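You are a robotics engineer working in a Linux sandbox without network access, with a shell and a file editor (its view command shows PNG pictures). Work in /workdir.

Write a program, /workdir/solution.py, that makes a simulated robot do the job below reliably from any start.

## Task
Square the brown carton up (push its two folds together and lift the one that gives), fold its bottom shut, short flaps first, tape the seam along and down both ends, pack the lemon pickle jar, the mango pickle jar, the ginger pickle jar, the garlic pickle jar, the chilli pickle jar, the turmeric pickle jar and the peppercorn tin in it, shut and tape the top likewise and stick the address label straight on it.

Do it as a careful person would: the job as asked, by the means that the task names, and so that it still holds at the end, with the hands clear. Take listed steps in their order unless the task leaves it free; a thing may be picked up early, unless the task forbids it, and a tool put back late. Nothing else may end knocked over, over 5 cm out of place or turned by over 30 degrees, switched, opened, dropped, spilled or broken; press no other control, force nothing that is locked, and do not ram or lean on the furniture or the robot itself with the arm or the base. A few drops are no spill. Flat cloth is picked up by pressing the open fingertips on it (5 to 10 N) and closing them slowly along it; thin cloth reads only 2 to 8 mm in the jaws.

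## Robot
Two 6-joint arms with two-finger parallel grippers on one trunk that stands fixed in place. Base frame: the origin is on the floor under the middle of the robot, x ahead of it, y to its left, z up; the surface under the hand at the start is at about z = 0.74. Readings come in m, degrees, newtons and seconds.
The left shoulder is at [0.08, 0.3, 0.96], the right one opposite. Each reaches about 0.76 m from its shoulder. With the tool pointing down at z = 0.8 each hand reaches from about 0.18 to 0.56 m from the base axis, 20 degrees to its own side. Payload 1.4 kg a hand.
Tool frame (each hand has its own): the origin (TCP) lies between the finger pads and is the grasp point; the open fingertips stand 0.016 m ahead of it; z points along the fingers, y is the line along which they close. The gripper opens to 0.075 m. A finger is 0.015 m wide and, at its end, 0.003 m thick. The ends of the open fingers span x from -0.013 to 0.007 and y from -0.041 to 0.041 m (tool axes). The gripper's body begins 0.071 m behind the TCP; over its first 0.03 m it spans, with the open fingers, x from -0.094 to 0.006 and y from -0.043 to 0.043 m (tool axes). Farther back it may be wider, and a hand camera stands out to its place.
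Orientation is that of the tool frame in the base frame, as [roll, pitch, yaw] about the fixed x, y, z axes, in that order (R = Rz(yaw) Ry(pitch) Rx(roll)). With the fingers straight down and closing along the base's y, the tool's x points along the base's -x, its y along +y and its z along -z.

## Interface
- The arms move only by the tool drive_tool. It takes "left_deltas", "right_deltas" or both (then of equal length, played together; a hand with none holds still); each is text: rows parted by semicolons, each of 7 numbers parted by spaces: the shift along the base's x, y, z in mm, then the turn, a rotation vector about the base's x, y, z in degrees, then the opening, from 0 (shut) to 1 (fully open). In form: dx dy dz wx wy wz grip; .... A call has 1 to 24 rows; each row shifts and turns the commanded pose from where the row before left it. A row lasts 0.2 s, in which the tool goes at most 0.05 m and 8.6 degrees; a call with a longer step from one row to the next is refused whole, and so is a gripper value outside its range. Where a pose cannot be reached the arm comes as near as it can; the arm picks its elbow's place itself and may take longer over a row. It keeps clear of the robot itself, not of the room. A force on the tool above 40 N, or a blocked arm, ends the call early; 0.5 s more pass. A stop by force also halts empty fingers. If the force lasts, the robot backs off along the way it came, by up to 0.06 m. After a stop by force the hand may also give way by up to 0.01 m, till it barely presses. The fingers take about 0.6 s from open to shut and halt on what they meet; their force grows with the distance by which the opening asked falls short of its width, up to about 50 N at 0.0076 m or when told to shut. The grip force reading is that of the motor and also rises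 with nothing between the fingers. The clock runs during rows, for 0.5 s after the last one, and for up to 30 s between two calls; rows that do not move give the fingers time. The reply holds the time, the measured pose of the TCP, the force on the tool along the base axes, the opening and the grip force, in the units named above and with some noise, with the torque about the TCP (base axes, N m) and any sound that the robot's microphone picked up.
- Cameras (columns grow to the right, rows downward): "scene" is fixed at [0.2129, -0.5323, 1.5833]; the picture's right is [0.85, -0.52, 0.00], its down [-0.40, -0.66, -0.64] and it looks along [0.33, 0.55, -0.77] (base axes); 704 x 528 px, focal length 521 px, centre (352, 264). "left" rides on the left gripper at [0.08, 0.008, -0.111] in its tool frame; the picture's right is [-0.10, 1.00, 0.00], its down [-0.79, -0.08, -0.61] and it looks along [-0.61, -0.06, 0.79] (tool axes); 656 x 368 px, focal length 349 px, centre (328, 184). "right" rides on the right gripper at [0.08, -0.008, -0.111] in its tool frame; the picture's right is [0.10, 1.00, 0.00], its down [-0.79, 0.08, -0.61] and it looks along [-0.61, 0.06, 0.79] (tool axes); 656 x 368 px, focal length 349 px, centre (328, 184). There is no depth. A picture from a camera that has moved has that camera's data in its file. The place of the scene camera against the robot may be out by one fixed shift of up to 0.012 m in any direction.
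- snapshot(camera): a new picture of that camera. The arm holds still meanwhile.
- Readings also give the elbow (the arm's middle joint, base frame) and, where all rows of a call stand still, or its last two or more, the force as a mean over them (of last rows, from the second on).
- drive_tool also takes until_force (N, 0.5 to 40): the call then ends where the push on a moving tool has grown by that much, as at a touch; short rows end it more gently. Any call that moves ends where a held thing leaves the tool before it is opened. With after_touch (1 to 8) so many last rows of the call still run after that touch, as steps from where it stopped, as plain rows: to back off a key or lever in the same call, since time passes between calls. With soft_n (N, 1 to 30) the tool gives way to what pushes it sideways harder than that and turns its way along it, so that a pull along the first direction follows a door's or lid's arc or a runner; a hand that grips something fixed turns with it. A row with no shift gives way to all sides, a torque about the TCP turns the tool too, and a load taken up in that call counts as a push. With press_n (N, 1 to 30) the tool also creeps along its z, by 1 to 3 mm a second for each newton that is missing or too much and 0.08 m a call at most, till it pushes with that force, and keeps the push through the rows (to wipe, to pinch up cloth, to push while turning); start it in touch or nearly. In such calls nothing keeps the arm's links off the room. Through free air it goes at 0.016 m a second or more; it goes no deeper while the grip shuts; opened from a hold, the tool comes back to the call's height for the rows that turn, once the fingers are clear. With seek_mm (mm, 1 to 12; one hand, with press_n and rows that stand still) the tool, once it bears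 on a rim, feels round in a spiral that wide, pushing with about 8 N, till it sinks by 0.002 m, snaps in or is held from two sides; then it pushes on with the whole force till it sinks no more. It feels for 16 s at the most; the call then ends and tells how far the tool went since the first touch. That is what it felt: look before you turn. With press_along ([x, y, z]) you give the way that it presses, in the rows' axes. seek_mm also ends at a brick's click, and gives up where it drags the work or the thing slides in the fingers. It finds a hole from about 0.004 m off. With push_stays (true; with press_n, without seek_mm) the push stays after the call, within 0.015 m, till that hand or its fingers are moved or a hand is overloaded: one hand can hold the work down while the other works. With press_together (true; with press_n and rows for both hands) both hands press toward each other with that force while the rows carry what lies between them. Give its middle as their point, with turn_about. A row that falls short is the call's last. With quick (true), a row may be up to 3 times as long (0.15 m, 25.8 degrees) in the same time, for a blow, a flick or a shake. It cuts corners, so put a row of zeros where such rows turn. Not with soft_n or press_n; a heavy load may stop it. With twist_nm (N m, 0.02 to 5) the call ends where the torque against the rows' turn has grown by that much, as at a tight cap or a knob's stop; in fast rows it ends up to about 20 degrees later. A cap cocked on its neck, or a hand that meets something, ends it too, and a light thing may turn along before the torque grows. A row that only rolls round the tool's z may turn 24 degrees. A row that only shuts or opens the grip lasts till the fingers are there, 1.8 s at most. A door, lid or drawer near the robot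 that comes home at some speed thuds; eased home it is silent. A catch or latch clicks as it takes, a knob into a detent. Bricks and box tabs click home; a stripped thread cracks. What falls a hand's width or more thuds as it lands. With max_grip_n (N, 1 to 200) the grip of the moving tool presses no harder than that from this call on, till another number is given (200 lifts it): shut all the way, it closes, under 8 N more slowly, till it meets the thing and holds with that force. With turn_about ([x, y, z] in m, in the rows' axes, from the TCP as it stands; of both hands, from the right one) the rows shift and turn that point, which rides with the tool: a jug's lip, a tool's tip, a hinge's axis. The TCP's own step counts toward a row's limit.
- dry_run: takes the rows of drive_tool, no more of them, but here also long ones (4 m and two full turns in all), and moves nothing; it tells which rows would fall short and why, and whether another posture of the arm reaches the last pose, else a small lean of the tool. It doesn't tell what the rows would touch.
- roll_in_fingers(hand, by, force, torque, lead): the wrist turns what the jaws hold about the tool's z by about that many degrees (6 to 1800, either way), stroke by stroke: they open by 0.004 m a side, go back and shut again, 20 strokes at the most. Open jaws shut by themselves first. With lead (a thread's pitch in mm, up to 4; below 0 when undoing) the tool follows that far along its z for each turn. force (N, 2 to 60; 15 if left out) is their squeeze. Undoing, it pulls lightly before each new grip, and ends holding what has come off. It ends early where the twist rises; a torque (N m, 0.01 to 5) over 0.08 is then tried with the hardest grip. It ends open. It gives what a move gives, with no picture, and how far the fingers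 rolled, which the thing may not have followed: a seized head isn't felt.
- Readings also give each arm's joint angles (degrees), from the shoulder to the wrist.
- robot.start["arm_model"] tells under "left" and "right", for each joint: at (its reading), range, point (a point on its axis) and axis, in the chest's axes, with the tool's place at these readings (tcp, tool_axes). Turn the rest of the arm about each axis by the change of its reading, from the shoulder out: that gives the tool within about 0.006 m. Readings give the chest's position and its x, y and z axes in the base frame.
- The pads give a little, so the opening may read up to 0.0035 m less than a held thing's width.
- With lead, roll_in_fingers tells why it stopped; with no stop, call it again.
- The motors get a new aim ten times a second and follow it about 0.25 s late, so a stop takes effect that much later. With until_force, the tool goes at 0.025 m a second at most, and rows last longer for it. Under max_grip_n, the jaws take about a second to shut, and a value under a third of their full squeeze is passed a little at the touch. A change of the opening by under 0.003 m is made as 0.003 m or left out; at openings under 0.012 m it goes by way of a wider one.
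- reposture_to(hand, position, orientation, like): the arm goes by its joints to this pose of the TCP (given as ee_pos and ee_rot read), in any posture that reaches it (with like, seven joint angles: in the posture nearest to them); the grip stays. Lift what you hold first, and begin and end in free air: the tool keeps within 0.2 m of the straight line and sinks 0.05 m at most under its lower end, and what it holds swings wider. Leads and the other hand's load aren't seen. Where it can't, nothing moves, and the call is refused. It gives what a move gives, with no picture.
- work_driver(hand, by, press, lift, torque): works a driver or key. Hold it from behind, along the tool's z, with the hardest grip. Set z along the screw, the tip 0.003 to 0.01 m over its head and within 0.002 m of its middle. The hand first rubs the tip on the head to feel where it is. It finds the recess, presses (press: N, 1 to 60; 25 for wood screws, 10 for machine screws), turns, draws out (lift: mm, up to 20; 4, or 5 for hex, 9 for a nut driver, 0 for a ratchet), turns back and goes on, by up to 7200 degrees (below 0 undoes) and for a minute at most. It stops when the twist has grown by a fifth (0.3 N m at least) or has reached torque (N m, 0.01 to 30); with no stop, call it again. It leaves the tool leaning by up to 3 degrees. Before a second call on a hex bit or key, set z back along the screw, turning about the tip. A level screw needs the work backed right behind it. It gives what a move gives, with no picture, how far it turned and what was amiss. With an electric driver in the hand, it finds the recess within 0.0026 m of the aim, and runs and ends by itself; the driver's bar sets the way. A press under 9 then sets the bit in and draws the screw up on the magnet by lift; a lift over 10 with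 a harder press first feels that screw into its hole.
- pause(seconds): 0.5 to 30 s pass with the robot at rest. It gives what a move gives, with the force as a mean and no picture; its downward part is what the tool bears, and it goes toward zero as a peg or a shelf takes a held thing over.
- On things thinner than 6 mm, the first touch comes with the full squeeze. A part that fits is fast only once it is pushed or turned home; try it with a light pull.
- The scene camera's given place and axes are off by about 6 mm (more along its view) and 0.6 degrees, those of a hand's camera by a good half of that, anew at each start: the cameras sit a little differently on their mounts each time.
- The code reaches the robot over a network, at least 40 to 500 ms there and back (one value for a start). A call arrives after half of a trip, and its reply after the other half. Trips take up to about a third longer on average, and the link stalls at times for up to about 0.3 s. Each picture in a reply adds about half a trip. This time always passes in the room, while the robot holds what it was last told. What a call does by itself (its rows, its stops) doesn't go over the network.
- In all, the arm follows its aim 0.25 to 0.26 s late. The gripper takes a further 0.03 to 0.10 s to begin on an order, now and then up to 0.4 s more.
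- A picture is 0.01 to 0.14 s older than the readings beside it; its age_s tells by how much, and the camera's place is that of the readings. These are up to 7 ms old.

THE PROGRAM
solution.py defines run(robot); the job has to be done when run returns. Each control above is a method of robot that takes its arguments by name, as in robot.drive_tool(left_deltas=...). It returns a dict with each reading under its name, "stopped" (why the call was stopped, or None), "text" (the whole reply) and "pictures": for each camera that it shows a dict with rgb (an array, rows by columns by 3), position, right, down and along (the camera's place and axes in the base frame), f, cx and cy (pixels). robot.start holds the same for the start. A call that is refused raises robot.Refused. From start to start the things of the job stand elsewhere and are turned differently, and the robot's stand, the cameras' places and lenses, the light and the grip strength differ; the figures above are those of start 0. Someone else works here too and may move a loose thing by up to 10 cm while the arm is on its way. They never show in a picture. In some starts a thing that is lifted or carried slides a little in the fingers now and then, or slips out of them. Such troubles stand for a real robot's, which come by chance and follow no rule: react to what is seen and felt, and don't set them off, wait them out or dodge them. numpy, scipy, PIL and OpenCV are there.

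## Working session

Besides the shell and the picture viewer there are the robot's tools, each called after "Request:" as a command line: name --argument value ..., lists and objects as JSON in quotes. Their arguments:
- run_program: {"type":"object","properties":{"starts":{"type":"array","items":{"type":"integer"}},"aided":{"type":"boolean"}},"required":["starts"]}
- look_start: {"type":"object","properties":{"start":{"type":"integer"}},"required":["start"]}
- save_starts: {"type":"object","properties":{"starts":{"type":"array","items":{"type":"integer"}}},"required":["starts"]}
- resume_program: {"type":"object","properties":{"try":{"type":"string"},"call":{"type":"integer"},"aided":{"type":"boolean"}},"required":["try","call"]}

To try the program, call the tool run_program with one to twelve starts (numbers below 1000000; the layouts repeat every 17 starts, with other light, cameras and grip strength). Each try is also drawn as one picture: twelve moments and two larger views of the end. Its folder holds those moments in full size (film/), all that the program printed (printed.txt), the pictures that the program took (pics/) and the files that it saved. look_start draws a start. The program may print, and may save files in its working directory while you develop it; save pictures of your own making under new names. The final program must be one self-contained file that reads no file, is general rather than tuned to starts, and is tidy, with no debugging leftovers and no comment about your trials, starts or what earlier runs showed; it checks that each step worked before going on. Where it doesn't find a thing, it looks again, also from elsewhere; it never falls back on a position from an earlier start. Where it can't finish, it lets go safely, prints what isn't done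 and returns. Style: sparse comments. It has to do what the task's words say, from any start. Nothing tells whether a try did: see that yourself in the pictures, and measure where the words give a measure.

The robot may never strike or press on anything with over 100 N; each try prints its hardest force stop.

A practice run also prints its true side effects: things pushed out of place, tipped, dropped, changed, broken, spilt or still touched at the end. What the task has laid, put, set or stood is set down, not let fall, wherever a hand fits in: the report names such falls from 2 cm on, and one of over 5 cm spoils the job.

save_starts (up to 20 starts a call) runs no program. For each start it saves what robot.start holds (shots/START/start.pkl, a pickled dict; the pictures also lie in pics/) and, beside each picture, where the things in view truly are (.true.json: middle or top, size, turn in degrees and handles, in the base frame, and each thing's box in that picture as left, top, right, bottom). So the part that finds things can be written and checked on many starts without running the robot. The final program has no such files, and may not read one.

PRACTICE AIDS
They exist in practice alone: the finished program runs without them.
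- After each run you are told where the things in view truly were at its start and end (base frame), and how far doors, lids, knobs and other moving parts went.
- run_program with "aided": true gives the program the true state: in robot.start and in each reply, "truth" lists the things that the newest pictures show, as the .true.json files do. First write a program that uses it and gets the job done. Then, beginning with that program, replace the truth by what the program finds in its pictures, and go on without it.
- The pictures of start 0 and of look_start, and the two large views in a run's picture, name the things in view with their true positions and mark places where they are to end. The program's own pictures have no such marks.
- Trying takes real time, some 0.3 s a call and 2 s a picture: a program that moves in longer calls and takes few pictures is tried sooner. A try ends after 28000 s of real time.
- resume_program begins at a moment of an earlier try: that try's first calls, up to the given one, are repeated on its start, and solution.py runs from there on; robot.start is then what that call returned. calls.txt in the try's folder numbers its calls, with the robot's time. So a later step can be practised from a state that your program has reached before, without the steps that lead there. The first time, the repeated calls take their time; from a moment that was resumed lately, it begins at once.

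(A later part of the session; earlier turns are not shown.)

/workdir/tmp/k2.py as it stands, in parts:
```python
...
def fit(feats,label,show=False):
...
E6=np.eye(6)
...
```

```bash
cd /workdir/dev; sed -n 1,330p job.py
```

```text
from eyes import *


class Goods(Eyes):
    """Moving the jars and the tin."""

    def way_to(self, hand, name, lean, top=None, avoid=(), deep=0.004):
        others = [other for key, other in self.jars.items() if key != name] + list(avoid)
        return jar_grip(hand, self.jars[name] if top is None else top, lean, -0.005 if name == TIN and not lean else deep, others, self.furniture())

    def take(self, hand, name, lean):
        """Lifts one of the goods and returns the tool's height over its foot, or None if it has to be tried anew."""
        top, path = self.jars[name], self.way_to(hand, name, lean)[1]
        self.travel({hand: path[0]}, grip={hand: 1}, rest=1)
        seen = self.note_lids(self.look(hand))
        self.report('lid', name, seen.get(name), top, lean)
        if name not in seen and name not in self.note_lids(self.look('scene')):
            self.find_jar(name)
            return None
        shift = seen.get(name, self.jars[name]) - top
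        if np.linalg.norm(shift) > 0.018 or self.way_to(hand, name, lean)[0] < 0.3:
            return None
        bias = shift + self.settle(hand, path[1].shifted(shift), 1)
        self.go({hand: path[2].shifted(bias)}, speed=0.08)
        self.jaws(hand, 0, 30)
        height = self.pose[hand].p[2] - TABLE
        self.undo = lambda: self.put(hand, name, path, top, height)
        self.go({hand: path[1].shifted(bias)}, speed=0.08, rest=1)
        if self.width[hand] < 0.035:
            self.undo = None
            self.jaws(hand, 1)
            return None
        del self.jars[name]
        self.held[hand] = moved(Pose(r=path[2].r.T), np.array([[0, 0, -0.015, 0.027], [0, 0, 0.025 - height, 0.03]]))
        self.go({hand: eased(hand, path[0].shifted(0.045 * Z))})
        return height

    def put(self, hand, name, path, top, height):
        low = Pose(top * vec(1, 1, 0) + (TABLE + height) * Z, path[2].r)
        self.travel({hand: path[0].shifted(0.045 * Z)})
        self.go({hand: path[1]})
        bias = self.settle(hand, low.shifted(0.015 * Z), 1)
        self.go({hand: low.shifted(bias - 0.003 * Z)}, speed=0.05, rest=1)
        self.jaws(hand, 1)
        self.jars[name], self.undo, self.held = top, None, {}
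        self.go({hand: [path[1], path[0]]}, speed=0.15)

    def free_places(self, hand, name, avoid):
        """Where a hand may set one of the goods down, the handiest for the left hand first."""
        spots = plane(0.315, 0.63, -0.1, 0.445, TOPS[name], 0.02).reshape(-1, 3)
        others = np.array([top for key, top in self.jars.items() if key != name] + list(avoid) + [self.jars[name]])
        room = np.linalg.norm((spots[:, None] - others)[..., :2], axis=2).min(1)
        blocks = self.furniture() + (self.reserved if hand == L else [])
        clear = clearance(spots[:, None] * vec(1, 1, 0) + (TABLE + 0.01) * Z, np.zeros(1), blocks) > 0.04
        reach = np.linalg.norm((spots - foot(L))[:, :2], axis=1)
        cost = 3 * np.maximum(reach - 0.46, 0) + np.maximum(0.085 - room, 0) + 0.2 * np.abs(spots[:, 1] - 0.4) - 0.2 * reach
        good = clear & (room > 0.066) & (reach < 0.62)
        return spots[good][np.argsort(cost[good])]

    def relocate(self, name, then=None, avoid=(), hands=(L, R)):
        """Moves one of the goods to a free place, where it can `then` be taken at that lean; False if there is no way."""
        for hand, lean in itertools.product(hands, LEANS):
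            if self.way_to(hand, name, lean)[0] > 0.45:
                for top in self.free_places(hand, name, avoid)[:60]:
                    merit, path = self.way_to(hand, name, lean, top)
                    if merit > 0.55 and (then is None or self.way_to(L, name, then, top)[0] > 0.6):
                        self.travel({OTHER[hand]: WATCH[OTHER[hand]]})
                        height = self.take(hand, name, lean)
                        if height:
                            self.put(hand, name, path, top, height)
                        return True
        return False

    def make_way(self, name):
        """Moves the neighbour that most hinders the left hand on its way to one of the goods."""
        top = self.jars[name]
        lane = [top + d * unit((foot(L) - top) * vec(1, 1, 0)) for d in (0.03, 0.07, 0.11, 0.15)]
        for other in sorted(set(self.jars) - {name}, key=lambda other: np.linalg.norm(self.jars[other] - lane[1])):
            if self.relocate(other, avoid=lane, hands=[L]):
                return
        raise Trouble('there is no room to take the %s' % name)

    def tidy(self, *zones):
        """Moves the goods out of these blocks, and from where the carton is to be worked on."""
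        self.reserved = [beyond(0.11 * Y, -Y), (level(*PACKING[:2], TABLE, PACKING[2]), vec(0.13, 0.1, 1)), *zones]
        for _ in range(20):
            names = [name for name, top in self.jars.items() if clearance(top[None], np.zeros(1), self.reserved) < 0.033]
            if not names:
                return
            names.sort(key=lambda name: -np.linalg.norm(self.jars[name] - foot(L)))
            if not any(self.relocate(name, hands=[hand]) for hand in (L, R) for name in names):
                self.make_way(names[-1])
        raise Trouble('the goods stay in the way')

    def fetch(self, name, lean):
        if name not in self.jars:
            self.find_jar(name)
        for _ in range(10):
            if self.way_to(L, name, lean)[0] > 0.45:
                height = self.take(L, name, lean)
                if height:
                    return height
            elif not self.relocate(name, lean):
                self.make_way(name)
        raise Trouble('the %s cannot be taken' % name)

    def stow(self, name, x, y, lean, camera):
        """Sets one of the goods into the carton, passing the flaps nearer to its middle."""
        height, box = self.fetch(name, lean), self.carton.frame

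        def over(x, y, z):
            return Pose((box @ vec(x, y, 0)) * vec(1, 1, 0) + (z + height) * Z, down(bearing(box.r @ -camera), lean))

        inward = 0.85 * x, 0.7 * y
        self.travel({L: over(*inward, 0.94)})
        self.go({L: over(*inward, 0.85)}, speed=0.12)
        bias = self.settle(L, over(x, y, 0.832))
        self.go({L: over(x, y, max(FLOOR, 0.814 - height - 0.0003 * lean)).shifted(bias)}, speed=0.06, rest=1)
        self.report('stow', name, self.pose[L].p[2] - height, x, y)
        if self.width[L] < 0.035 or self.pose[L].p[2] - height > FLOOR + 0.022:
            self.go({L: [over(x, y, 0.832), over(*inward, 0.85), over(*inward, 0.94)]}, speed=0.12)
            raise Trouble('the %s does not reach the floor of the carton' % name)
        self.jaws(L, (self.width[L] + 0.011) / 0.075)
        self.undo, self.held = None, {}
        self.packed.append(name)
        self.go({L: [over(x, y, 0.79).shifted(bias), over(*inward, 0.83), over(*inward, 0.89)]}, speed=0.12)


class Folding(Goods):
    """Squaring, turning and folding the carton."""

    def square(self):
        pad = vec(-0.003, -0.0375, 0.016)

        def hands(angle, force=0.0, off=0.0, lift=0.0, sink=0.0):
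            """The left fingertips stop one fold; a pad of the right hand takes the other fold round its arc."""
            base, a = self.carton.frame, math.radians(angle)
            turn, late = base.r @ rot(Z, -90), np.clip((angle - 80) / 20, 0, 1)
            stop = base @ vec(HALF_L + 0.002 + 0.65 * off, 0, lift + level_of[L])
            fold = base @ vec(0.004 - HALF_L - off - 2 * HALF_W * math.cos(a), 0, 2 * HALF_W * math.sin(a) + lift - sink + level_of[R])
            left = eased(L, tip_pose(stop, turn @ rot(X, -35 - 0.08 * min(angle, 80)) @ down()))
            right = eased(R, tip_pose(fold, turn @ rot(Y, -25 * late) @ rot(X, 25 - 20 * late) @ down(), pad), 8, pad)
            push = force * unit(stop - fold)
            return {L: loaded(L, left, -push * vec(1, 1, 0) - 3 * Z * (force > 0)), R: loaded(R, right, push)}

        def arc(start, end, force, sides=(L, R), sink=0.0):
            poses = [hands(angle, force, sink=sink) for angle in np.linspace(start, end, 2 + int(abs(end - start) / 5))[1:]]
            self.go({h: [pose[h] for pose in poses] for h in sides}, speed=0.08 if force else 0.12, rest=2)

        level_of = {L: 0.0, R: 0.0}
        for _ in range(4):
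            before, angle = self.carton, self.carton.angles[0]
            self.tidy((before.frame, vec(0.225, 0.13, 1)), (before.frame @ Pose((0.2, -0.035, 0)), vec(0.05, 0.04, 1)))
            self.travel(hands(angle, off=0.026, lift=0.1), grip={L: 0, R: 1}, rest=1)
            if not self.fit_carton([self.look(name) for name in (L, R, 'scene')], [before]):
                self.watch()
            elif self.carton.near(before.place, 0.015, 5):
                break
        self.go(hands(angle, off=0.026, lift=-0.006), speed=0.1, rest=2)
        level_of = {L: self.tip(L)[2] - TABLE, R: (self.pose[R] @ pad)[2] - TABLE if angle < 6 else 0.0}
        self.report('level', level_of)
        start = angle if angle >= 6 else 0
        arc(start, start, 3)
        for end, force in ((0, 12), (10, 12), (10, 18), (30, 12), (45, 8), (60, 5), (80, 4)):
            if end >= start:
                arc(start, end, force)
                start = end
                self.report('arc', end)
        arc(start, 100, 0, [R], 0.006)
        self.go({L: [self.aim[L].shifted(self.carton.frame.r @ v) for v in (vec(0.03, 0, 0.12), vec(0.12, 0.03, 0.22))]})
        arc(100, 145, 0, [R], 0.005)
        self.report('arc', 145)
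        arc(145, 100, 0, [R], -0.005)
        self.go({R: self.aim[R].shifted(self.carton.frame.r @ vec(-0.1, 0, 0.04))})
        self.carton = self.carton.folded(85)
        self.watch(self.carton, self.carton.folded(45))
        if not 72 < self.carton.angles[0] < 108:
            raise Trouble('the carton does not stay square')

    def stand_up(self):
        """The left hand takes the upper near flap and stands the tube on its far end."""
        if self.carton.stance == LYING:
            goal, angle = Carton(BOTTOM_UP, BOTTOM_WORK), math.radians(self.carton.angles[0])
            tube = self.carton.frame @ level(-2 * HALF_W * math.cos(angle), 0, HALF_W * (2 * math.sin(angle) - 1), -90)
            path = max((tipping(tube, goal.frame, skew) for skew in (48, 40, 56, 64, 72)), key=lambda path: min(ease_of(L, path), 1))
            self.travel({L: path[0]}, grip={L: 0.9})
            self.go({L: path[1]}, speed=0.1, rest=1)
            self.go({L: path[2]}, grip={L: 0}, speed=0.03, rest=2)
            self.report('flap', self.width[L])
            if self.width[L] < 0.0015:
                raise Trouble('the flap is not in the jaws')
            self.guesses.append(goal)
            self.go({L: path[3:-2]}, speed=0.12, turn=25, rest=1)
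            self.go({L: path[-2:]}, speed=0.08, turn=25, rest=1)
            self.jaws(L, 0.4)
            self.go({L: [path[-1].shifted(-0.06 * path[-1].r[:, 2]), path[-1].shifted(0.05 * Z - 0.08 * path[-1].r[:, 2])]}, speed=0.12)
            self.carton = goal
            self.watch()
        if self.carton.stance != BOTTOM_UP:
            raise Trouble('the carton has not come to stand')
        self.shift(BOTTOM_WORK)

    def shift(self, place):
        """The left hand slides the open carton by its near short flap, unless it stands well enough."""
        hold = tip_pose(vec(HALF_L - 0.002, 0, FLAP - 0.04), tool_axes(-Z, Y))
        for _ in range(3):
            if self.carton.near(np.array(place), 0.016, 7):
                return
            box, goal = self.carton.frame, self.carton.moved(place)
            edge = flap_frame(box, X, self.carton.angles[0]) @ vec(0, FLAP, 0)
            self.travel({L: Pose(edge + 0.036 * Z, (box @ hold).r)}, grip={L: 0.8})
            self.go({L: [Pose(edge - 0.005 * Z, (box @ hold).r), (box @ hold).shifted(0.006 * Z)]}, speed=0.1)
            self.jaws(L, 0)
            self.guesses.append(goal)
            self.settle(L, (goal.frame @ hold).shifted((self.pose[L].p - (box @ hold).p) * Z), speed=0.08)
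            self.go({L: self.pose[L].shifted(0.005 * Z)}, grip={L: 0.5}, rest=1)
            self.go({L: self.aim[L].shifted(0.06 * Z)})
            self.carton = goal
            self.watch()
        raise Trouble('the carton does not come to its place')

    def on_flap(self, hand, flap, angle, reach=0.066, off=0.004, force=0.0, tip=TIP):
        """The command that sets a fingertip on a flap, given as its wall's normal, a place along it and the tool's axes."""
        out, along, axes = flap
        frame = flap_frame(self.carton.frame, out, angle)
        pose = eased(hand, tip_pose(frame @ vec(along, reach, off), axes, tip), 12, tip)
        return loaded(hand, pose, -force * unit(frame.r[:, 2] + 0.5 * Z * abs(out[1])))

    def fold_short(self):
        """Bends both short flaps far into the empty carton, so that they stay about level."""
        def at(h, angle, reach, off=0.005):
            axes = down(self.carton.place[2] + 90 + 90 * SIDE[h], np.interp(angle, (60, 110, 163), (30, 26, 13)))
            return self.on_flap(h, (X * SIDE[h], 0, axes), angle, reach, off, np.clip(0.04 * angle, 0, 6))

        start = dict(zip((L, R), np.minimum(self.carton.angles, 0)))
        self.travel({h: at(h, start[h], 0.1, 0.025) for h in (L, R)}, grip={L: 0, R: 0})
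        steps = ((15, 0.066), (40, 0.066), (65, 0.066), (90, 0.06), (110, 0.06), (135, 0.054), (163, 0.05))
        self.go({h: [at(h, start[h], 0.066, 0.022)] + [at(h, *step) for step in steps] for h in (L, R)}, speed=0.1, rest=4)
        self.go({h: [at(h, *step) for step in steps[-2:1:-1]] + [at(h, 50, 0.11)] for h in (L, R)}, speed=0.15)
        self.carton = self.carton.folded(90, 90, *self.carton.angles[2:])
        self.watch(self.carton)
        if min(self.carton.angles[:2]) < 65:
            raise Trouble('a short flap stands up again')

    def push_over(self, flaps, end=61.0, reach=0.066):
        """Each hand's fingertip turns its long flap, never far ahead of where the flaps have got to."""
        box = self.carton.frame

        def felt(h):
            _, y, z = flap_frame(box, flaps[h][0], 0).inv() @ self.tip(h)
            r = math.hypot(y, z)
            return math.degrees(math.atan2(-z, y) + math.asin(min(1.0, 0.004 / r))), r

        start = {h: self.carton.angles[2 if flaps[h][0][1] > 0 else 3] for h in flaps}
        self.travel({h: self.on_flap(h, flaps[h], start[h], 0.07, 0.025) for h in flaps}, grip={h: 0 for h in flaps}, rest=1)
        now, push = {h: felt(h)[0] for h in flaps}, {h: 0.0 for h in flaps}
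        bias = {h: (self.aim[h].p - self.pose[h].p) * Z for h in flaps}
        for _ in range(18):
            aim, targets, wanted = min(end, min(now.values()) + 16), {}, {}
            for h, (out, along, axes) in flaps.items():
                turn = max(0.0, aim - now[h])
                wanted[h] = reach - min(0.015, 0.0005 * (now[h] - min(now.values())))
                point = flap_frame(box, out, now[h] + turn / 4) @ vec(along, wanted[h], 0.004 - wanted[h] * math.radians(0.75 * turn))
                need = max(0.0, np.interp(now[h] + turn, (0, 12, 90), (0, 9, 8)) + push[h])
                way = -flap_frame(box, out, now[h] + turn / 3).r[:, 2]
                targets[h] = loaded(h, eased(h, tip_pose(point, axes), 14), need * way).shifted(bias[h])
            self.go(targets, speed=0.1)
            for h in flaps:
                now[h], r = felt(h)
                push[h] = float(np.clip(push[h] + 0.1 * (aim - now[h]), -4, 5))
                bias[h] = bias[h] + 0.7 * np.clip(wanted[h] - r, -0.01, 0.01) * flap_frame(box, flaps[h][0], now[h]).r[:, 1]
            if aim >= end and min(now.values()) > end - 7:
                return
        raise Trouble('a long flap does not give')

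    def crease(self, hand, flap, force):
        self.go({hand: [self.on_flap(hand, flap, 72, 0.06, force=9), self.on_flap(hand, flap, 90, 0.056, force=force)]}, speed=0.06, rest=4)

    def release(self, flaps):
        """Lets the long flaps come up as far as they will; they then still keep the short ones down."""
        self.go({h: [self.on_flap(h, flap, 58, 0.062, force=1), self.on_flap(h, flap, 40, off=0.01), self.on_flap(h, flap, 10, 0.09, 0.01)]
                 for h, flap in flaps.items()}, speed=0.1)
        self.carton = self.carton.folded(85, 85, 48, 48)
        self.watch(self.carton)
        if min(self.carton.angles[2:]) < 32 or min(self.carton.angles[:2]) < 25:
            raise Trouble('the flaps do not stay folded')

    def fold_long(self):
        seam = self.carton.place[2]
        flaps = {L: (-Y, 0.02, hand_axes(seam + 150, 55)), R: (Y, -0.02, down(seam - 78, 48))}
        self.push_over(flaps)
        for h in (R, L):
            self.crease(h, flaps[h], 11)
            self.go({h: self.on_flap(h, flaps[h], 58, 0.062, force=3)}, speed=0.08)
        self.release(flaps)

    def fold_top(self):
        """The goods keep the short flaps from being creased, so the right jaws hold both down till a long flap lies on them."""
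        self.shift(TOP_WORK)
        seam, pad = self.carton.place[2], vec(-0.003, -0.0385, 0.016)
        near, far = (X, -0.012, down(seam + 180, 62)), (-X, -0.04, down(seam - 90, 12))
        first, second = np.minimum(self.carton.angles[:2], 5)
        self.travel({L: self.on_flap(L, near, first, 0.06, 0.03), R: self.on_flap(R, far, second, 0.11, 0.03, tip=pad)}, grip={L: 0, R: 1})
        self.go({L: self.on_flap(L, near, first, 0.06, 0.01), R: self.on_flap(R, far, second, 0.062, 0.02, tip=pad)}, speed=0.1)
        bias = np.zeros(3)
        for a, b in ((20, 12), (45, 30), (75, 50), (101, 70), (101, 78), (101, 80)):
            self.go({L: self.on_flap(L, near, a, 0.06 - 0.0001 * a, force=4), R: self.on_flap(R, far, b, 0.069, force=4, tip=pad).shifted(bias)}, speed=0.08)
            bias += 0.6 * (self.on_flap(R, far, b, 0.069, tip=pad).p - self.pose[R].p) * vec(1, 1, 0)
        self.go({R: [self.on_flap(R, far, 93, 0.069, force=4, tip=pad).shifted(0.7 * bias),
                     self.on_flap(R, far, 100, 0.069, force=10, tip=pad).shifted(0.5 * bias)]}, speed=0.08, rest=1)
        self.go({L: [self.on_flap(L, near, 80, 0.05, 0.01), self.on_flap(L, near, 60, 0.04, 0.04)]}, speed=0.1)
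        self.report('pressed')
        self.carton = self.carton.folded(90, 90, *self.carton.angles[2:])
        self.guesses.append(self.carton)
        flaps = {L: (-Y, 0.045, hand_axes(seam + 135, 60, -20)), R: (Y, 0.03, down(seam - 78, 48))}
        self.push_over({L: flaps[L]})
        self.crease(L, flaps[L], 14)
        self.go({R: self.pose[R].shifted(0.1 * Z - 0.02 * self.pose[R].r[:, 2])}, speed=0.12)
        self.carton = self.carton.folded(*self.carton.angles[:3], 90)
        self.push_over({R: flaps[R]})
        self.crease(R, flaps[R], 11)
        self.release(flaps)

    def stand_on_end(self):
        """A finger pad of each hand pinches the long walls at one upper corner and lifts it till the carton stands on its other end."""
        box, goal = self.carton.frame, self.carton.moved(TURNING).frame
        axes, pads = {L: (112, 60, 270), R: (-84, 60, 90)}, {L: vec(-0.003, 0.0375, 0.016), R: vec(-0.003, -0.0375, 0.016)}
        bias = {h: 0.008 * Z for h in axes}

        def hands(t, x, z, off=0.0, push=12.0):
```

```bash
cd /workdir/dev; sed -n 330,624p job.py
```

```text
        def hands(t, x, z, off=0.0, push=12.0):
            at, poses = box.toward(goal, t), {}
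            for h, (toward, lean, spin) in axes.items():
                point = at @ vec(x, -SIDE[h] * (HALF_W + off), z)
                pose = eased(h, tip_pose(point, hand_axes(bearing(at.r[:, 0]) + toward, lean, spin), pads[h]), 8, pads[h])
                poses[h] = loaded(h, pose, SIDE[h] * push * at.r[:, 1], point).shifted(bias[h])
            return poses

        self.travel(hands(0, 0.072, -0.034, 0.03, 0), grip={L: 1, R: 1})
        for h in axes:
            miss = box @ vec(0.072, 0, -0.034) - self.pose[h] @ pads[h]
            bias[h] = bias[h] + 0.7 * box.r @ (box.r.T @ miss * vec(1, 0, 1))
        self.go(hands(0, 0.072, -0.034, push=0), speed=0.08)
        self.go(hands(0, 0.072, -0.034), speed=0.08)
        self.guesses.append(Carton(ON_END, TURNING))
        for step in ((0.2, 0.07, -0.005), (0.6, 0.04, 0.035), (1, 0, 0.072), (1, -0.015, 0.04), (1, -0.022, 0.005)):
            self.go(hands(*step), speed=0.08)
        self.go(hands(1, -0.022, 0.008, 0.03, 0), speed=0.08)
        rim = sum(self.pose[h] @ pads[h] for h in axes) / 2 + (WALL - 0.034) * goal.r[:, 0]
        self.carton = Carton(ON_END, (*rim[:2], TURNING[2]))
        self.go({h: self.aim[h].shifted(-0.03 * self.aim[h].r[:, 2]) for h in axes})
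        self.watch(self.carton)

    def set_upright(self):
        """The right hand takes the near long flap of the carton that stands on its end, and turns the opening up."""
        rim, goal = self.carton.frame, Carton(UPRIGHT, TURNING)

        def hold(skew, along):
            return tip_pose(vec(along, HALF_W - 0.002, FLAP - 0.022), tool_axes(rot(Y, -skew) @ -Z, -X))

        def turned(t, lift):
            r = rot(Z, self.carton.place[2] * (1 - t) + 108 * t) @ rot(Y, 90 * (1 - t))
            middle = (rim @ (-Z * WALL / 2)) * (1 - t) + vec(0.45, -0.03, 0) * t
            return Pose((middle - r @ Z * WALL / 2) * vec(1, 1, 0) + Z * (TABLE + HALF_L * math.cos(t * math.pi / 2) + lift), r) @ Pose(WALL * Z)

        grip = hold(35, -0.035)
        self.travel({R: (rim @ grip).shifted(0.05 * rim.r[:, 2] + 0.012 * Z)}, grip={R: 0.9})
        self.go({R: (rim @ grip).shifted(0.008 * Z)}, speed=0.08)
        self.jaws(R, 0)
        self.report('flap', self.width[R])
        if self.width[R] < 0.0015:
            raise Trouble('the flap is not in the jaws')
        self.guesses += [goal, goal.moved((0.45, -0.03, 108))]
        self.go({R: [turned(t, 0.014) @ grip for t in np.linspace(0, 1, 7)] + [turned(1, 0.003) @ grip]}, speed=0.1, turn=25)
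        self.jaws(R, 0.3)
        self.go({R: turned(1, 0.006) @ hold(0, -0.02)})
        self.jaws(R, 0)
        self.go({R: goal.frame.shifted(0.004 * Z) @ hold(0, -0.02)}, speed=0.08, turn=25, rest=1)
        self.jaws(R, 0.5)
        self.go({R: self.aim[R].shifted(0.05 * Z)})
        self.carton = goal
        self.watch()

    def turn_over(self):
        if self.carton.stance == BOTTOM_UP:
            self.stand_on_end()
        if self.carton.stance == ON_END:
            self.set_upright()
        if self.carton.stance != UPRIGHT:
            raise Trouble('the carton has not turned over')

    def pack(self):
        self.tidy()
        self.shift(PACKING)
        for name, slot in zip(GOODS, SLOTS):
            if name not in self.packed:
                self.stow(name, *slot)
                self.watch()


def tipping(tube, goal, skew):
    """The left tool's poses that come up to the lying tube (x along its axis) and stand it on its far end."""
    hinge = vec(-WALL / 2, 0.03, HALF_W - 0.002)
    flat = Pose(hinge - 0.058 * X, tool_axes(heading(-skew), heading(90 - skew)))
    bent, grip = flat.turned(rot(Y, 22), hinge), flat.turned(rot(Y, 22))
    path = [tube @ grip.shifted(vec(-0.05, -0.05, 0.005)), tube @ grip]
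    for t in np.linspace(0, 1, 10):
        a = math.radians(90 * t)
        height = TABLE + (FLAP + WALL / 2) * math.sin(a) + HALF_W * math.cos(a) + (0.012 if t else 0)
        yaw = bearing(tube.r[:, 0]) * (1 - t) + (bearing(goal.r[:, 0]) - 90) * t
        carton = Pose(tube.toward(goal, t).p * vec(1, 1, 0) + height * Z, rot(Z, yaw) @ rot(Y, 90 * t))
        path.append(carton @ bent)
    return path + [carton.shifted(-0.014 * Z) @ pose for pose in (bent, flat)]


def ease_of(hand, poses, blocks=()):
    """How well a hand gets through these poses: 1 or more is with room to spare, 0 just not."""
    balls = np.vstack([hand_balls(pose, 0.04) for pose in poses])
    return min(min(ik(hand, pose)[1] for pose in poses) / 8, clearance(balls[:, :3], balls[:, 3], [TRUNK, *blocks]) / 0.02)


class Job(Folding):
    """Taping and labelling, and getting out of trouble."""

    undo = gun_home = None

    def take_gun(self, grip):
        for _ in range(3):
            before = self.gun
            self.travel({R: (before @ grip).shifted(0.075 * Z)}, grip={R: 1}, rest=1)
            self.find_gun([self.look(R), self.look('scene')], before)
            if np.linalg.norm(self.gun.p - before.p) < 0.02 and angle_between(self.gun.r, before.r) < 10:
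                bias = self.settle(R, (self.gun @ grip).shifted(0.04 * Z), 1) * vec(1, 1, 0)
                self.go({R: (self.gun @ grip).shifted(bias)}, speed=0.1, rest=2)
                self.jaws(R, 0)
                self.report('handle', self.width[R])
                if not 0.017 < self.width[R] < 0.027:
                    raise Trouble('the handle of the tape gun is not in the jaws')
                return
        raise Trouble('the tape gun does not stay in its place')

    def lay_gun(self, gun, grip):
        self.undo = None
        self.go({R: (gun @ grip).shifted(0.03 * Z)}, speed=0.12)
        self.go({R: (gun @ grip).shifted(0.005 * Z)}, speed=0.05, rest=2)
        self.jaws(R, 0.7)
        self.gun, self.held = gun, {}
        self.go({R: (gun @ grip).shifted(0.08 * Z)})

    def move_gun(self, goal):
        for _ in range(3):
            self.take_gun(TURN_GRIP)
            self.gun_home = self.gun_home or self.gun
            self.go({R: (self.gun @ TURN_GRIP).shifted(0.03 * Z)}, speed=0.12)
            self.lay_gun(goal, TURN_GRIP)
            self.find_gun([self.look(R), self.look('scene')], goal)
            if np.linalg.norm(self.gun.p - goal.p) < 0.025 and angle_between(self.gun.r, goal.r) < 12:
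                return
        raise Trouble('the tape gun does not come to lie right')

    def ready_gun(self):
        """Turns the gun on the table till the wrist can take it the way it is held for taping."""
        if ik(R, self.gun @ TAPE_GRIP)[1] < 6:
            x, y, z = (self.gun_home or self.gun).p + vec(0.03, -0.06, 0)
            self.move_gun(level(x, y, z, bearing(vec(x, y, z) - foot(R)) + 80))

    def return_gun(self):
        self.move_gun(self.gun_home)

    def hold_seam(self):
        """The left hand's open fingertips press both long flaps down near their near end."""
        hold = tip_pose(self.carton.frame @ vec(0.075, 0, 0.002), down(self.carton.place[2] + 180, 30))
        self.travel({L: hold.shifted(0.08 * Z)}, grip={L: 1})
        hold = hold.shifted((self.aim[L].p - self.pose[L].p) * vec(1, 1, 0))
        self.go({L: [hold.shifted(0.035 * Z), loaded(L, hold.shifted(0.015 * Z), -8 * Z), loaded(L, hold, -18 * Z)]}, speed=0.05, rest=2)
        self.go({L: self.aim[L]}, grip={L: 0.6}, rest=2)
        self.report('hold', self.tip(L))
        if self.tip(L)[2] > self.carton.frame.p[2] + 0.018:
            raise Trouble('the long flaps do not go down')

    def roll_tape(self):
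        """Rolls up the far end wall, along the seam and down the near one, finding each edge by how the roller gives."""
        box, seam, bias = self.carton.frame, self.carton.place[2], np.zeros(3)

        def roll(x, z, tilt, push=(0, 0, 0), free=(0, 0.4, 0), speed=0.05):
            self.go({R: gun_command(gun_at(box @ (vec(x, 0, z) + bias), seam, tilt), box.r @ vec(*push))}, speed=speed, turn=25)
            at = box.inv() @ (self.pose[R] @ HOLD.inv() @ ROLLER)
            bias[:] = np.clip(bias + free * (vec(x, 0, z) - at), -0.02, 0.02)
            self.report('roll', x, z, at)
            return at

        at = roll(-0.17, -0.04, 3, speed=0.1)
        for x in np.arange(-0.16, -0.08, 0.01):
            last, at = at, roll(x, -0.05, 3, free=(0, 0.4, 0.4))
            if x - at[0] > 0.012 and at[0] - last[0] < 0.004:
                break
        wall = roll(at[0], -0.035, 3, (5, 0, 0), (0, 0.4, 0.3))[0]
        for z in np.arange(-0.015, 0.04, 0.008):
            at = roll(wall, z, 3, (4 if z < 0 else 3, 0, 0), (0, 0.4, 0.3))
            if at[0] > wall + 0.016:
                break
        else:
            at = roll(wall + 0.03, 0.03, 3)
        bias[2] = 0
        top = roll(max(at[0], wall + 0.028), 0.01, 0, (0, 0, -4))[2] - 0.004
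        roll(-0.05, top, -10, (0, 0, -5))
        self.report('view')
        side = tip_pose(box @ vec(0.06, -0.058, 0.004), hand_axes(seam + 120, 64))
        self.go({L: self.pose[L].shifted(0.03 * Z)}, speed=0.15)
        self.go({L: side.shifted(0.03 * Z)}, grip={L: 0})
        self.go({L: loaded(L, side, -18 * Z)}, speed=0.08)
        for x, tilt in ((-0.01, -22), (0.03, -34), (0.065, -44), (0.09, -52)):
            at = roll(x, top, tilt, (0, 0, -5))
        top = at[2]
        for x in max(at[0], 0.085) + np.arange(0.008, 0.085, 0.008):
            at = roll(x, top, -55, (2, 0, -5))
            if at[2] < top - 0.008:
                break
        for k in range(5):
            at = roll(at[0] + 0.004 * k + 0.002, top - 0.028, -57, (0, 0, -1))
            if at[2] < top - 0.02:
                break
        wall = roll(at[0] - 0.012, top - 0.026, -58, (-5, 0, 0))[0]
        roll(wall, top - 0.026, -58, (-6, 0, 0))
        roll(wall, top - 0.068, -58, (-6, 0, -2))
        roll(wall, top - 0.068, -34, (-5, 0, 0))
        roll(wall + 0.028, top - 0.063, -35)
        self.go({L: self.pose[L].shifted(vec(0, 0.08, 0.05))})
        roll(wall + 0.028, 0.06, -25, speed=0.1)
        roll(0, 0.08, -25, speed=0.15)

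    def tape(self):
        self.ready_gun()
        self.take_gun(TAPE_GRIP)
        rest, self.gun, self.held[R] = self.gun, None, moved(HOLD.inv(), GUN_BALLS)
        above = (rest @ TAPE_GRIP).shifted(0.16 * Z)

        def put_back():
            self.travel({R: above})
            self.lay_gun(rest, TAPE_GRIP)

        self.undo = put_back
        self.go({R: above}, speed=0.1)
        self.travel({R: gun_command(gun_at(self.carton.frame @ vec(-0.18, 0, -0.01), self.carton.place[2], 3))}, rest=1)
        self.report('gun up')
        self.hold_seam()
        self.heard = ''
        self.roll_tape()
        self.carton = self.carton.folded(90, 90, 90, 90)
        self.guesses.append(self.carton)
        put_back()
        self.watch()
        if 'snap' not in self.heard or min(self.carton.angles[2:]) < 75:
            raise Trouble('the tape does not hold the seam')

    def stick_label(self):
        def axes(toward, dip):
            return hand_axes(toward, 90 - dip, -90)

        box, seam = self.carton.frame, self.carton.place[2]
        self.travel({R: viewing(R, self.label.p + vec(-0.22, -0.04, 0.26), self.label.p, -X)}, grip={R: 0}, rest=1)
        self.find_label([self.look(R), self.look('scene')])
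        way = self.label.r[:, 0]
        grip = tip_pose(self.label @ (-0.039 * X), axes(bearing(way), 28))
        self.travel({R: grip.shifted(-0.05 * way + 0.02 * Z)}, grip={R: 0.5})
        grip = grip.shifted(self.settle(R, grip.shifted(-0.04 * way)))
        self.go({R: grip}, speed=0.05, rest=1)
        self.jaws(R, 0)
        self.go({R: grip.shifted(-0.13 * way + 0.045 * Z)}, speed=0.05)
        self.go({R: self.aim[R].shifted(0.06 * Z)})
        self.report('label up')
        self.held[R] = np.array([[0, y, z, 0.04] for y in (-0.01, 0.01) for z in (0.04, 0.09)])

        def over(x, z):
            return tip_pose(box @ vec(x, 0.034, z), axes(seam + 180, 20))

        self.travel({R: over(0.05, 0.09)})
        bias = self.settle(R, over(0.038, 0.075))
        self.go({R: [over(x, z).shifted(bias) for x, z in ((0.038, 0.055), (0.046, 0.04), (0.052, 0.025), (0.056, 0.008))]}, speed=0.04)
        self.go({R: over(0.056, 0.014).shifted(bias)}, grip={R: 0.2}, speed=0.03, rest=3)
        self.held = {}
        self.go({R: [over(0.125, 0.014).shifted(bias), over(0.125, 0.08)]}, speed=0.05)
        self.report('label down')

    def smooth_label(self):
        box, seam = self.carton.frame, self.carton.place[2]
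        for y in (0.034, 0.012, 0.056):
            stroke = [eased(R, tip_pose(box @ vec(x, y, 0.001), down(seam - 90, 30))) for x in (-0.045, 0, 0.048)]
            self.travel({R: stroke[0].shifted(0.03 * Z)}, grip={R: 0})
            self.go({R: [stroke[0]] + [loaded(R, pose, -6 * Z) for pose in stroke] + [stroke[-1].shifted(0.03 * Z)]}, speed=0.06)
        self.watch()

    def recover(self):
        """Sets down what is held, lets go and draws both hands clear."""
        held = [h for h in (L, R) if self.undo and self.width[h] > 0.015 and not self.grip[h]]
        for h in (L, R):
            self.go({h: self.pose[h]}, grip={} if h in held else {h: max(0.4, min(1, self.width[h] / 0.075 + 0.15))})
        self.go({h: self.aim[h].shifted(max(0.0, min(0.08, 1.05 - self.aim[h].p[2])) * Z - 0.03 * self.aim[h].r[:, 2]) for h in (L, R)}, speed=0.1)
        for h in (L, R):
            self.place(h, self.aim[h])
        if held:
            self.undo()
        self.undo, self.held = None, {}
        if self.guesses:
            self.watch()

    def attempt(self, step):
        for _ in range(3):
            try:
                step(self)
                return True
            except (Trouble, self.robot.Refused) as trouble:
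                print('Trouble:', trouble)
            try:
                self.recover()
            except (Trouble, self.robot.Refused) as trouble:
                print('Trouble:', trouble)
        return False


STEPS = [('look the table over', Job.survey), ('square the carton up', Job.square), ('stand it bottom up', Job.stand_up),
         ('lay the tape gun ready', Job.ready_gun), ('fold the short bottom flaps', Job.fold_short), ('fold the long bottom flaps', Job.fold_long),
         ('tape the bottom', Job.tape), ('turn the carton over', Job.turn_over), ('pack the goods', Job.pack), ('fold the top', Job.fold_top),
         ('tape the top', Job.tape), ('put the tape gun back', Job.return_gun), ('stick the label on', Job.stick_label),
         ('smooth the label down', Job.smooth_label)]
```

```bash
cd /workdir; cat tmp/k1.py tmp/k2.py tmp/w.py; cat tmp/fake.py; cat runs/080_start0/notes.txt | head -40
```

```text
from w import *
import v1,v5
data={}
def collect(vs,T,key):
    obs=[];seenq=[]
    for v in vs:
        if v.q is None: continue
        if any(h==v.name and np.abs(v.q-q).max()<1.5 for h,q in seenq): continue
        seenq.append((v.name,v.q)); pts=[]
        tops={n:vec(*t['centre'][:2],t['foot_top_z'][1]) for n,t in v.truth.items() if n in GOODS}
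        g=v.truth.get('red tape gun')
        if g: tops['reel']=level(*g['handles'][0],g['yaw'])@REEL
        for n,top in tops.items():
            rad=REEL_R if n=='reel' else 0.0205 if n==TIN else LID_R
            best=max((rim_of(v,top+d,rad) for d in [0*X]+[0.009*heading(a) for a in range(0,360,60)]),key=lambda r:r[0]*(0.88<r[2]/rad<1.12))
            if best[0]>0.55 and 0.88<best[2]/rad<1.12: pts.append((top,v.project(best[1])))
        if pts: obs.append(dict(hand=v.name,q=v.q,foot=v.foot,f=v.f,c=v.centre,pts=pts,n=v.n,prev=v.prev))
    data[key]=obs; print(key,len(obs),sum(len(o['pts']) for o in obs))
def prevs(lg,vs):
    for v in vs:
        if v.q is None: continue
        rows=[a[v.name+'_deltas'] for n,name,a,r in lg if n<v.n and v.name+'_deltas' in a][-1]
        rows=[np.array(x.split(),float) for x in rows.split(';')]; rows=[x for x in rows if np.abs(x[:6]).max()>0.01]
        p=fk(v.name,v.q,AS_READ); x=rows[-1] if rows else np.zeros(7)
        v.prev=v.q-ik(v.name,Pose(p.p-x[:3]/1000,rexp(-np.radians(x[3:6]))@p.r),AS_READ)[0]
for s in (0,3,7,9,13,16):
    r=Run('080_start%d'%s); vs=[r.view(n) for n in sorted(r.snaps)[:45]]; prevs(r.log,vs); collect(vs,None,'80_%d'%s)
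keep=pickle.load(open('keep.pkl','rb'))
for run,s in v1.RUNS:
    ERROR.update({L:AS_READ,R:AS_READ}); vs=v1.views(run); e,l,_=keep[run]
    for v in vs: v.correct(e.get(v.name),l[v.name])
    prevs(log(run),vs); collect(vs,None,run)
pickle.dump(data,open('k1.pkl','wb'))
from w import *
data=pickle.load(open('k1.pkl','rb'))
def torque(h,q):
    pose,P,A=chain(h,q,AS_READ)
    masses=[(1,0.5*(P[1]+P[2]),1.2),(2,0.5*(P[2]+P[3]),1.0),(3,0.5*(P[3]+P[4]),0.45),(4,P[4]+0.03*pose.r[:,2],0.4),(5,pose@vec(-0.03,0,-0.1),0.75)]
    return np.array([sum(np.cross(c-P[j],-9.81*m*Z)@A[j] for k,c,m in masses if k>=j) for j in range(6)])
sets=[]
for key,obs in data.items():
    for h in (L,R):
        o=[x for x in obs if x['hand']==h]
        for x in o: x['tau']=torque(h,x['q'])
        if sum(len(x['pts']) for x in o)>=14: sets.append((key,h,o))
spread=np.r_[0.6,0.8,0.8,2.5,2,2.7,[0.004]*3,[0.002]*3,[0.005]*3]
def res(h,o,v,extra):
    out=[]
    for x in o:
        e=np.r_[v[:6]+extra(x),v[6:9]]; cam=x['foot']@fk(h,x['q'],e)@camera_mount(h)@Pose(v[9:12],rexp(v[12:15]))
        for top,uv in x['pts']:
            c=cam.inv()@top; out.append(x['c']+x['f']*c[:2]/c[2]-uv)
    return np.array(out)
def fit(feats,label,show=False):
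    # linearised joint fit: own offsets per set, shared coefficients
    n=len(feats); Js=[];g=np.zeros(n); V=[np.zeros(15) for _ in sets]
    for it in range(4):
        rows=[];rhs=[];allr=[]
        for i,(key,h,o) in enumerate(sets):
            ex=lambda gg:(lambda x:sum((c*f(x) for c,f in zip(gg,feats)),np.zeros(6)))
            r0=res(h,o,V[i],ex(g)).ravel(); allr.append(r0); w=1/np.sqrt(1+(r0/2.5)**2)
            J=np.zeros((len(r0)+15,15*len(sets)+n))
            for k in range(15): J[:len(r0),15*i+k]=w*(res(h,o,V[i]+np.eye(15)[k]*spread*0.01,ex(g)).ravel()-r0)/0.01
            for k in range(n): J[:len(r0),15*len(sets)+k]=w*(res(h,o,V[i],ex(g+np.eye(n)[k]*0.01)).ravel()-r0)/0.01
            J[len(r0):,15*i:15*i+15]=np.eye(15); rows.append(J); rhs.append(np.r_[-r0*w,-V[i]/spread])
        A=np.vstack(rows); d=np.linalg.lstsq(A,np.concatenate(rhs),rcond=None)[0]
        for i in range(len(sets)): V[i]=V[i]+d[15*i:15*i+15]*spread
        g=g+d[15*len(sets):]
    r=np.linalg.norm(np.concatenate(allr).reshape(-1,2),axis=1); sd=np.sqrt(np.diag(np.linalg.inv(A.T@A))[15*len(sets):])
    print(label,'res50/80/95',np.percentile(r,[50,80,95]),'g',g,'sd',sd); print('    mean',np.mean(V,0)[:6],mm(np.mean(V,0)[6:9]),'std',np.std(V,0)[:6],mm(np.std(V,0)[6:9]))
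    if show:
        for (key,h,o),v in zip(sets[:6],V):
            for x in o: print(key,x['n'],np.round(x['tau'],1),np.round(x['prev'],1),np.round(res(h,[x],v,ex(g)).mean(0),1),len(x['pts']))
E6=np.eye(6)
if __name__=='__main__':
    print(len(sets)); fit([],'const',True)
    fit([lambda x,j=j:E6[j]*x['tau'] for j in range(1,6)],'compliance')
    fit([lambda x,j=j:E6[j]*np.tanh(x['tau']/0.05) for j in range(3,6)],'sign tau')
    fit([lambda x,j=j:E6[j]*np.tanh(x['prev']/0.3) for j in range(6)],'direction')
import sys,glob,time,json,pickle,os,re
sys.path.insert(0,'/workdir/dev');sys.path.insert(0,'/workdir/tmp')
from devtools import *
from PIL import Image,ImageDraw
from mont import mont
def log(run):
    out=[];f=open('/workdir/runs/%s/log.pkl'%run,'rb')
    while True:
        try: out.append(pickle.load(f))
        except EOFError: return out
def shot(path):
    path=path.replace('.png','');j=json.load(open(path+'.json'));j['rgb']=np.array(Image.open(path+'.png').convert('RGB'));return j
class Run:
    def __init__(s,run,state=None):
        s.run=run; s.log=log(run); st=sorted(glob.glob('/workdir/runs/%s/state_*.pkl'%run),key=os.path.getmtime)
        n,s.d,s.err=pickle.load(open(st[-1],'rb')); ERROR.update(s.err)
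        fs=sorted((f for f in glob.glob('/workdir/runs/%s/pics/*.png'%run) if '/000_' not in f),key=lambda f:int(f.split('/')[-1].split('_')[0])); s.snaps={}; last=None
        ns=[e for e in s.log if e[1]=='snapshot']; fs=fs[len(fs)-len(ns):] if len(fs)>len(ns) else fs; k=0
        for n,name,a,r in s.log:
            if 'clock' in r: last=r
            if name=='snapshot': s.snaps[n]=(fs[k],a['camera'],last,r); k+=1
    def view(s,n):
        ERROR.update(s.err); f,h,last,r=s.snaps[n]; p=shot(f); Q={x:joints_from_reading(x,last[x+'_joint angles']) for x in (L,R)}
        c=View(h,p,Q.get(h)); c.truth={t['name']:t for t in r.get('truth',[])}; c.rgb=p['rgb']; c.n=n; c.last=last
        if h!='scene': c.hide_fingers(last[h+'_width'])
        c.correct(ERROR.get(h),s.d['lenses'][h]); c.balance(s.d['casts'][h])
        for x in (L,R):
            if x!=h: c.hide(all_balls(x,fk(x,Q[x]),last[x+'_width']))
        return c
    def show(s,ns,cols=2,scale=0.7): mont([s.snaps[n][0] for n in ns],'/workdir/tmp/m.png',cols,scale)
if __name__=='__main__':
    r=Run(sorted(os.path.basename(d) for d in glob.glob('/workdir/runs/%s'%sys.argv[1]))[-1]); ks=sorted(r.snaps)
    ns=[min(ks,key=lambda k:abs(k-int(a))) for a in sys.argv[4:]]; print(ns); r.show(ns,int(sys.argv[2]),float(sys.argv[3]))
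import sys,pickle,time,traceback; sys.path.insert(0,'/workdir/dev')
from job import *
from layouts import layout
np.set_printoptions(precision=3,suppress=True,linewidth=170)
GUN={0:(.34,-.387),1:(.29,-.437),2:(.34,-.487),5:(.34,-.387),6:(.34,-.387),11:(.34,-.437),13:(.39,-.337),14:(.34,-.387),16:(.39,-.387),4:(.39,-.437),7:(.29,-.437),12:(.39,-.437),10:(.39,-.437),15:(.39,-.337),3:(.34,-.337)}
class Fake:
    class Refused(Exception): pass
    def __init__(s,start):
        st=pickle.load(open('/workdir/shots/%d/start.pkl'%start,'rb')); s.clock=0; s.low=99
        s.p={h:Pose(st[h+'_ee_pos'],Rotation.from_euler('xyz',st[h+'_ee_rot'],degrees=True).as_matrix()) for h in (L,R)}; s.w={L:.075,R:.075}; s.obj={L:0,R:0}; s.start=s.reply()
    def reply(s):
        d={'clock':s.clock,'stopped':None}
        for h in (L,R):
            d[h+'_ee_pos']=s.p[h].p; d[h+'_ee_rot']=Rotation.from_matrix(s.p[h].r).as_euler('xyz',degrees=True); d[h+'_joint angles']=reading_from_joints(h,ik(h,s.p[h])[0]); d[h+'_width']=max(s.w[h],s.obj[h])
        return d
    def drive_tool(s,**a):
        rows={h:[np.array(r.split(),float) for r in a[h+'_deltas'].split(';')] for h in (L,R) if h+'_deltas' in a}
        for i in range(len(next(iter(rows.values())))):
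            for h in rows:
                r=rows[h][i]; s.p[h]=Pose(s.p[h].p+r[:3]/1000,rexp(np.radians(r[3:6]))@s.p[h].r); s.w[h]=r[6]*.075; s.low=min(s.low,ik(h,s.p[h])[1])
            s.clock+=.2
        s.clock+=.8
        return s.reply()
    def reposture_to(s,**a): return s.reply()
class Sim(Job):
    def __init__(s,start):
        super().__init__(Fake(start)); s.T=layout(start); s.n=start; s.moves=[]
    def survey(s):
        for pair in zip(SURVEY[L][::-1], SURVEY[R]):
            s.travel({h: Pose(point, hand_axes(*axes)) for h, (point, axes) in zip((L, R), pair)}, grip={L: 0, R: 0}, rest=1)
        T=s.T; c=T.get('brown carton') or {'centre':[.43,-.02],'yaw':-85}
        s.carton=Carton(LYING,(*c['centre'][:2],c['yaw']+180),[2]); s.guesses=[s.carton]
        s.jars={n:vec(*T[n]['centre'][:2],TOPS[n]) for n in GOODS}; l=T['address label']
        s.label=level(*l['centre'][:2],LABEL_Z,l['yaw']+90); s.gun=level(*GUN.get(s.n,(.34,-.387)),.769,0); s.fence()
    def look(s,name): return None
    def note_lids(s,view,lost=None): return dict(s.jars)
    def find_gun(s,views,guess=None): pass
    def find_label(s,views): pass
    def fit_carton(s,views,guesses): s.guesses=[s.carton]; return True
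    def report(s,*a): pass
    def take(s,hand,name,lean):
        s.robot.obj[hand]=.045; s.moves.append('%s%s%d'%(hand[0].upper()*(hand==R),name[:2],lean)); return super().take(hand,name,lean)
    def jaws(s,h,g,force=200):
        if g: s.robot.obj[h]=0
        elif force==200: s.robot.obj[h]=.021 if h==R else .003
        super().jaws(h,g,force)
    def stand_up(s): s.robot.obj[L]=.003; super().stand_up()
    def roll_tape(s): super().roll_tape(); s.heard='snap'
    def push_over(s,flaps,**k):
        try: super().push_over(flaps,**k)
        except Trouble as e:
            if 'give' not in str(e): raise
def go(n):
    s=Sim(n); t=time.time(); out=[]
    for what,step in STEPS:
        s.robot.low=99
        try: getattr(s,step.__name__)()
        except Trouble as e:
            tb=[f for f in traceback.extract_tb(e.__traceback__) if 'job.py' in f.filename]
            out.append('FAIL %s: %s %s'%(what,e,[f.lineno for f in tb])); break
        if s.robot.low<2: out.append('%s %.0f'%(step.__name__,s.robot.low))
    return '%d cpu %.0f robot %.0f %s | %s'%(n,time.time()-t,s.robot.clock,' '.join(s.moves),'; '.join(out))
if __name__=='__main__':
    from multiprocessing import Pool
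    with Pool(2) as p:
        for r in p.imap(go,[int(a) for a in sys.argv[1:]] or range(17)): print(r,flush=True)
== 0 look the table over: call 0 t 0
#19 carton lying [397, 11] [103.   1.] share 0.98 ERR [-4, -3] 0.5 true [2.]
#19 gun [339, -393] 1 share 0.81 ERR [-1, -6] 1.0
#19 label [765, -308] 25 share 0.83 ERR [-1, -4] 0.8
== 1 square the carton up: call 19 t 26
#22 lid chilli lean 36 was [-3, -3] now [4, -4]
#38 lid lemon  lean 0 was [-3, -1] now None
#45 lid lemon  lean 0 was [-3, -1] now None
#52 lid lemon  lean 0 was [-3, -1] now None
#59 lid lemon  lean 0 was [-3, -1] now None
#66 lid lemon  lean 0 was [-3, -1] now None
#73 lid lemon  lean 0 was [-3, -1] now None
#80 lid lemon  lean 0 was [-3, -1] now None
#87 lid lemon  lean 0 was [-3, -1] now None
#94 lid lemon  lean 0 was [-3, -1] now None
#101 lid lemon  lean 0 was [-3, -1] now None
#108 lid lemon  lean 0 was [-3, -1] now None
#115 lid lemon  lean 0 was [-3, -1] now None
#122 lid lemon  lean 0 was [-3, -1] now None
#129 lid lemon  lean 0 was [-3, -1] now None
#136 lid lemon  lean 0 was [-3, -1] now None
#143 lid lemon  lean 0 was [-3, -1] now None
#150 lid lemon  lean 0 was [-3, -1] now None
#157 lid lemon  lean 0 was [-3, -1] now None
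#164 lid lemon  lean 0 was [-3, -1] now None
!! #168 the goods stay in the way [153, 93]
#177 carton lying [396, 12] [103.  -1.] share 0.97 ERR [-5, -2] 0.8 true [2.]
#180 lid lemon  lean 0 was [-3, -1] now None
#187 lid lemon  lean 0 was [-3, -1] now None
#194 lid lemon  lean 0 was [-3, -1] now None
#201 lid lemon  lean 0 was [-3, -1] now None
#208 lid lemon  lean 0 was [-3, -1] now None
#215 lid lemon  lean 0 was [-3, -1] now None
#222 lid lemon  lean 0 was [-3, -1] now None
#229 lid lemon  lean 0 was [-3, -1] now None
#236 lid lemon  lean 0 was [-3, -1] now None
#243 lid lemon  lean 0 was [-3, -1] now None
#250 lid lemon  lean 0 was [-3, -1] now None
#257 lid lemon  lean 0 was [-3, -1] now None
#264 lid lemon  lean 0 was [-3, -1] now None
```

```bash
cd /workdir/tmp; cat > k3.py <<'E'
from k2 import *
C=lambda j:(lambda x:E6[j]*x['tau'])
D=lambda j:(lambda x:E6[j]*np.tanh(x['prev']/0.3))
S=lambda j:(lambda x:E6[j]*np.tanh(x['tau']/0.05))
print(np.percentile([x['tau'] for k,h,o in sets for x in o],[2,50,98],axis=0))
fit([C(1),C(2),C(3),C(4),C(5),S(3),S(4),S(5),D(0),D(1),D(2),D(3),D(4),D(5)],'all')
fit([C(1),C(2),C(3),C(4),D(0)],'compl+d0')
E
time OMP_NUM_THREADS=1 python k3.py
```

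```text
[[ 0.     2.326  4.697 -0.2   -0.491 -0.06 ]
 [ 0.     7.483  5.329  0.153  0.005  0.001]
 [ 0.    13.018  5.94   0.944  0.488  0.069]]
all res50/80/95 [0.683 1.149 1.797] g [ 0.045 -0.02   0.309 -0.118 -1.923  0.098  0.132  0.208 -0.158 -0.078 -0.036 -0.032 -0.071 -0.06 ] sd [0.008 0.042 0.087 0.186 6.93  0.028 0.036 0.464 0.01  0.021 0.013 0.012 0.018 0.036]
    mean [ 0.012 -0.332  0.053  0.462 -0.118 -0.053] [2, 0, 1] std [0.375 0.336 0.373 2.025 1.316 2.265] [8, 3, 3]
compl+d0 res50/80/95 [0.704 1.314 2.058] g [ 0.04  -0.016  0.463  0.773 -0.153] sd [0.006 0.041 0.074 0.123 0.01 ]
    mean [ 0.055 -0.382  0.018  0.604 -0.144 -0.011] [3, 0, 1] std [0.387 0.316 0.372 1.995 1.332 2.23 ] [8, 3, 3]
real	0m5.025s
user	0m4.835s
sys	0m0.068s
```

```bash
cd /workdir/tmp; cat v1.py | head -40; cat > k4.py <<'E'
from k2 import *
import eyes, sight, kin
def sagf(q): return vec(0,0.4*math.sin(math.radians(q[1]))-0.1,0,0.7*math.cos(math.radians(q[1]+q[2]+q[3]-90))-0.25,0,0)
fit([lambda x:E6[1]*math.sin(math.radians(x['q'][1])),lambda x:E6[3]*math.cos(math.radians(x['q'][1:4].sum()-90)),lambda x:E6[0]*np.tanh(x['prev']/0.3)],'simple')
fit([lambda x:E6[1]*math.sin(math.radians(x['q'][1])),lambda x:E6[3]*math.cos(math.radians(x['q'][1:4].sum()-90)),lambda x:E6[4]*math.sin(math.radians(x['q'][4])),lambda x:E6[4]*x['tau'],lambda x:E6[0]*np.tanh(x['prev']/0.3)],'simple2')
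E
OMP_NUM_THREADS=1 python k4.py
```

```text
import sys,glob,time,json,pickle,os
sys.path.insert(0,'/workdir/dev');sys.path.insert(0,'/workdir/tmp')
from sight import *
from layouts import layout
from PIL import Image
from mont import mont
np.set_printoptions(precision=4,suppress=True,linewidth=170)
def log(run):
    out=[];f=open('/workdir/runs/%s/log.pkl'%run,'rb')
    while True:
        try: out.append(pickle.load(f))
        except EOFError: return out
def shot(path):
    path=path.replace('.png','');j=json.load(open(path+'.json'));j['rgb']=np.array(Image.open(path+'.png').convert('RGB'));return j
def views(run):
    out=[];last=None;k=0
    fs=sorted(f for f in glob.glob('/workdir/runs/%s/pics/*.png'%run) if '/000_' not in f)
    for n,name,a,r in log(run):
        if 'clock' in r: last=r
        if name=='snapshot':
            s=shot(fs[k]);k+=1;h=a['camera'];Q={x:joints_from_reading(x,last[x+'_joint angles']) for x in (L,R)}
            c=View(h,s,Q.get(h));c.truth={t['name']:t for t in r.get('truth',[])};c.file=fs[k-1];c.n=n;c.rgb=s['rgb']
            if h!='scene': c.hide_fingers(last[h+'_width'])
            for x in (L,R):
                if x!=h: c.hide(all_balls(x,fk(x,Q[x]),last[x+'_width']))
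            out.append(c)
    return out
RUNS=(('078_start17',0),('079_start18',1),('079_start22',5),('079_start28',11),('079_start31',14),('079_start33',16))
def tops(s): return {n:np.array([*t['centre'][:2],t['foot_top_z'][1]]) for n,t in layout(s).items() if 'jar' in n or ' tin' in n}
simple res50/80/95 [0.734 1.351 2.259] g [ 0.286  0.508 -0.148] sd [0.056 0.089 0.01 ]
    mean [ 0.088 -0.106  0.041  0.484 -0.164  0.036] [3, -1, -1] std [0.4   0.319 0.376 1.98  1.348 2.231] [8, 3, 3]
simple2 res50/80/95 [0.706 1.321 2.051] g [ 0.397  0.785  0.078  0.852 -0.148] sd [0.06  0.102 0.213 0.347 0.01 ]
    mean [ 0.061 -0.257  0.002  0.561 -0.164 -0.007] [3, 0, 0] std [0.395 0.318 0.386 1.982 1.337 2.23 ] [8, 3, 3]
```

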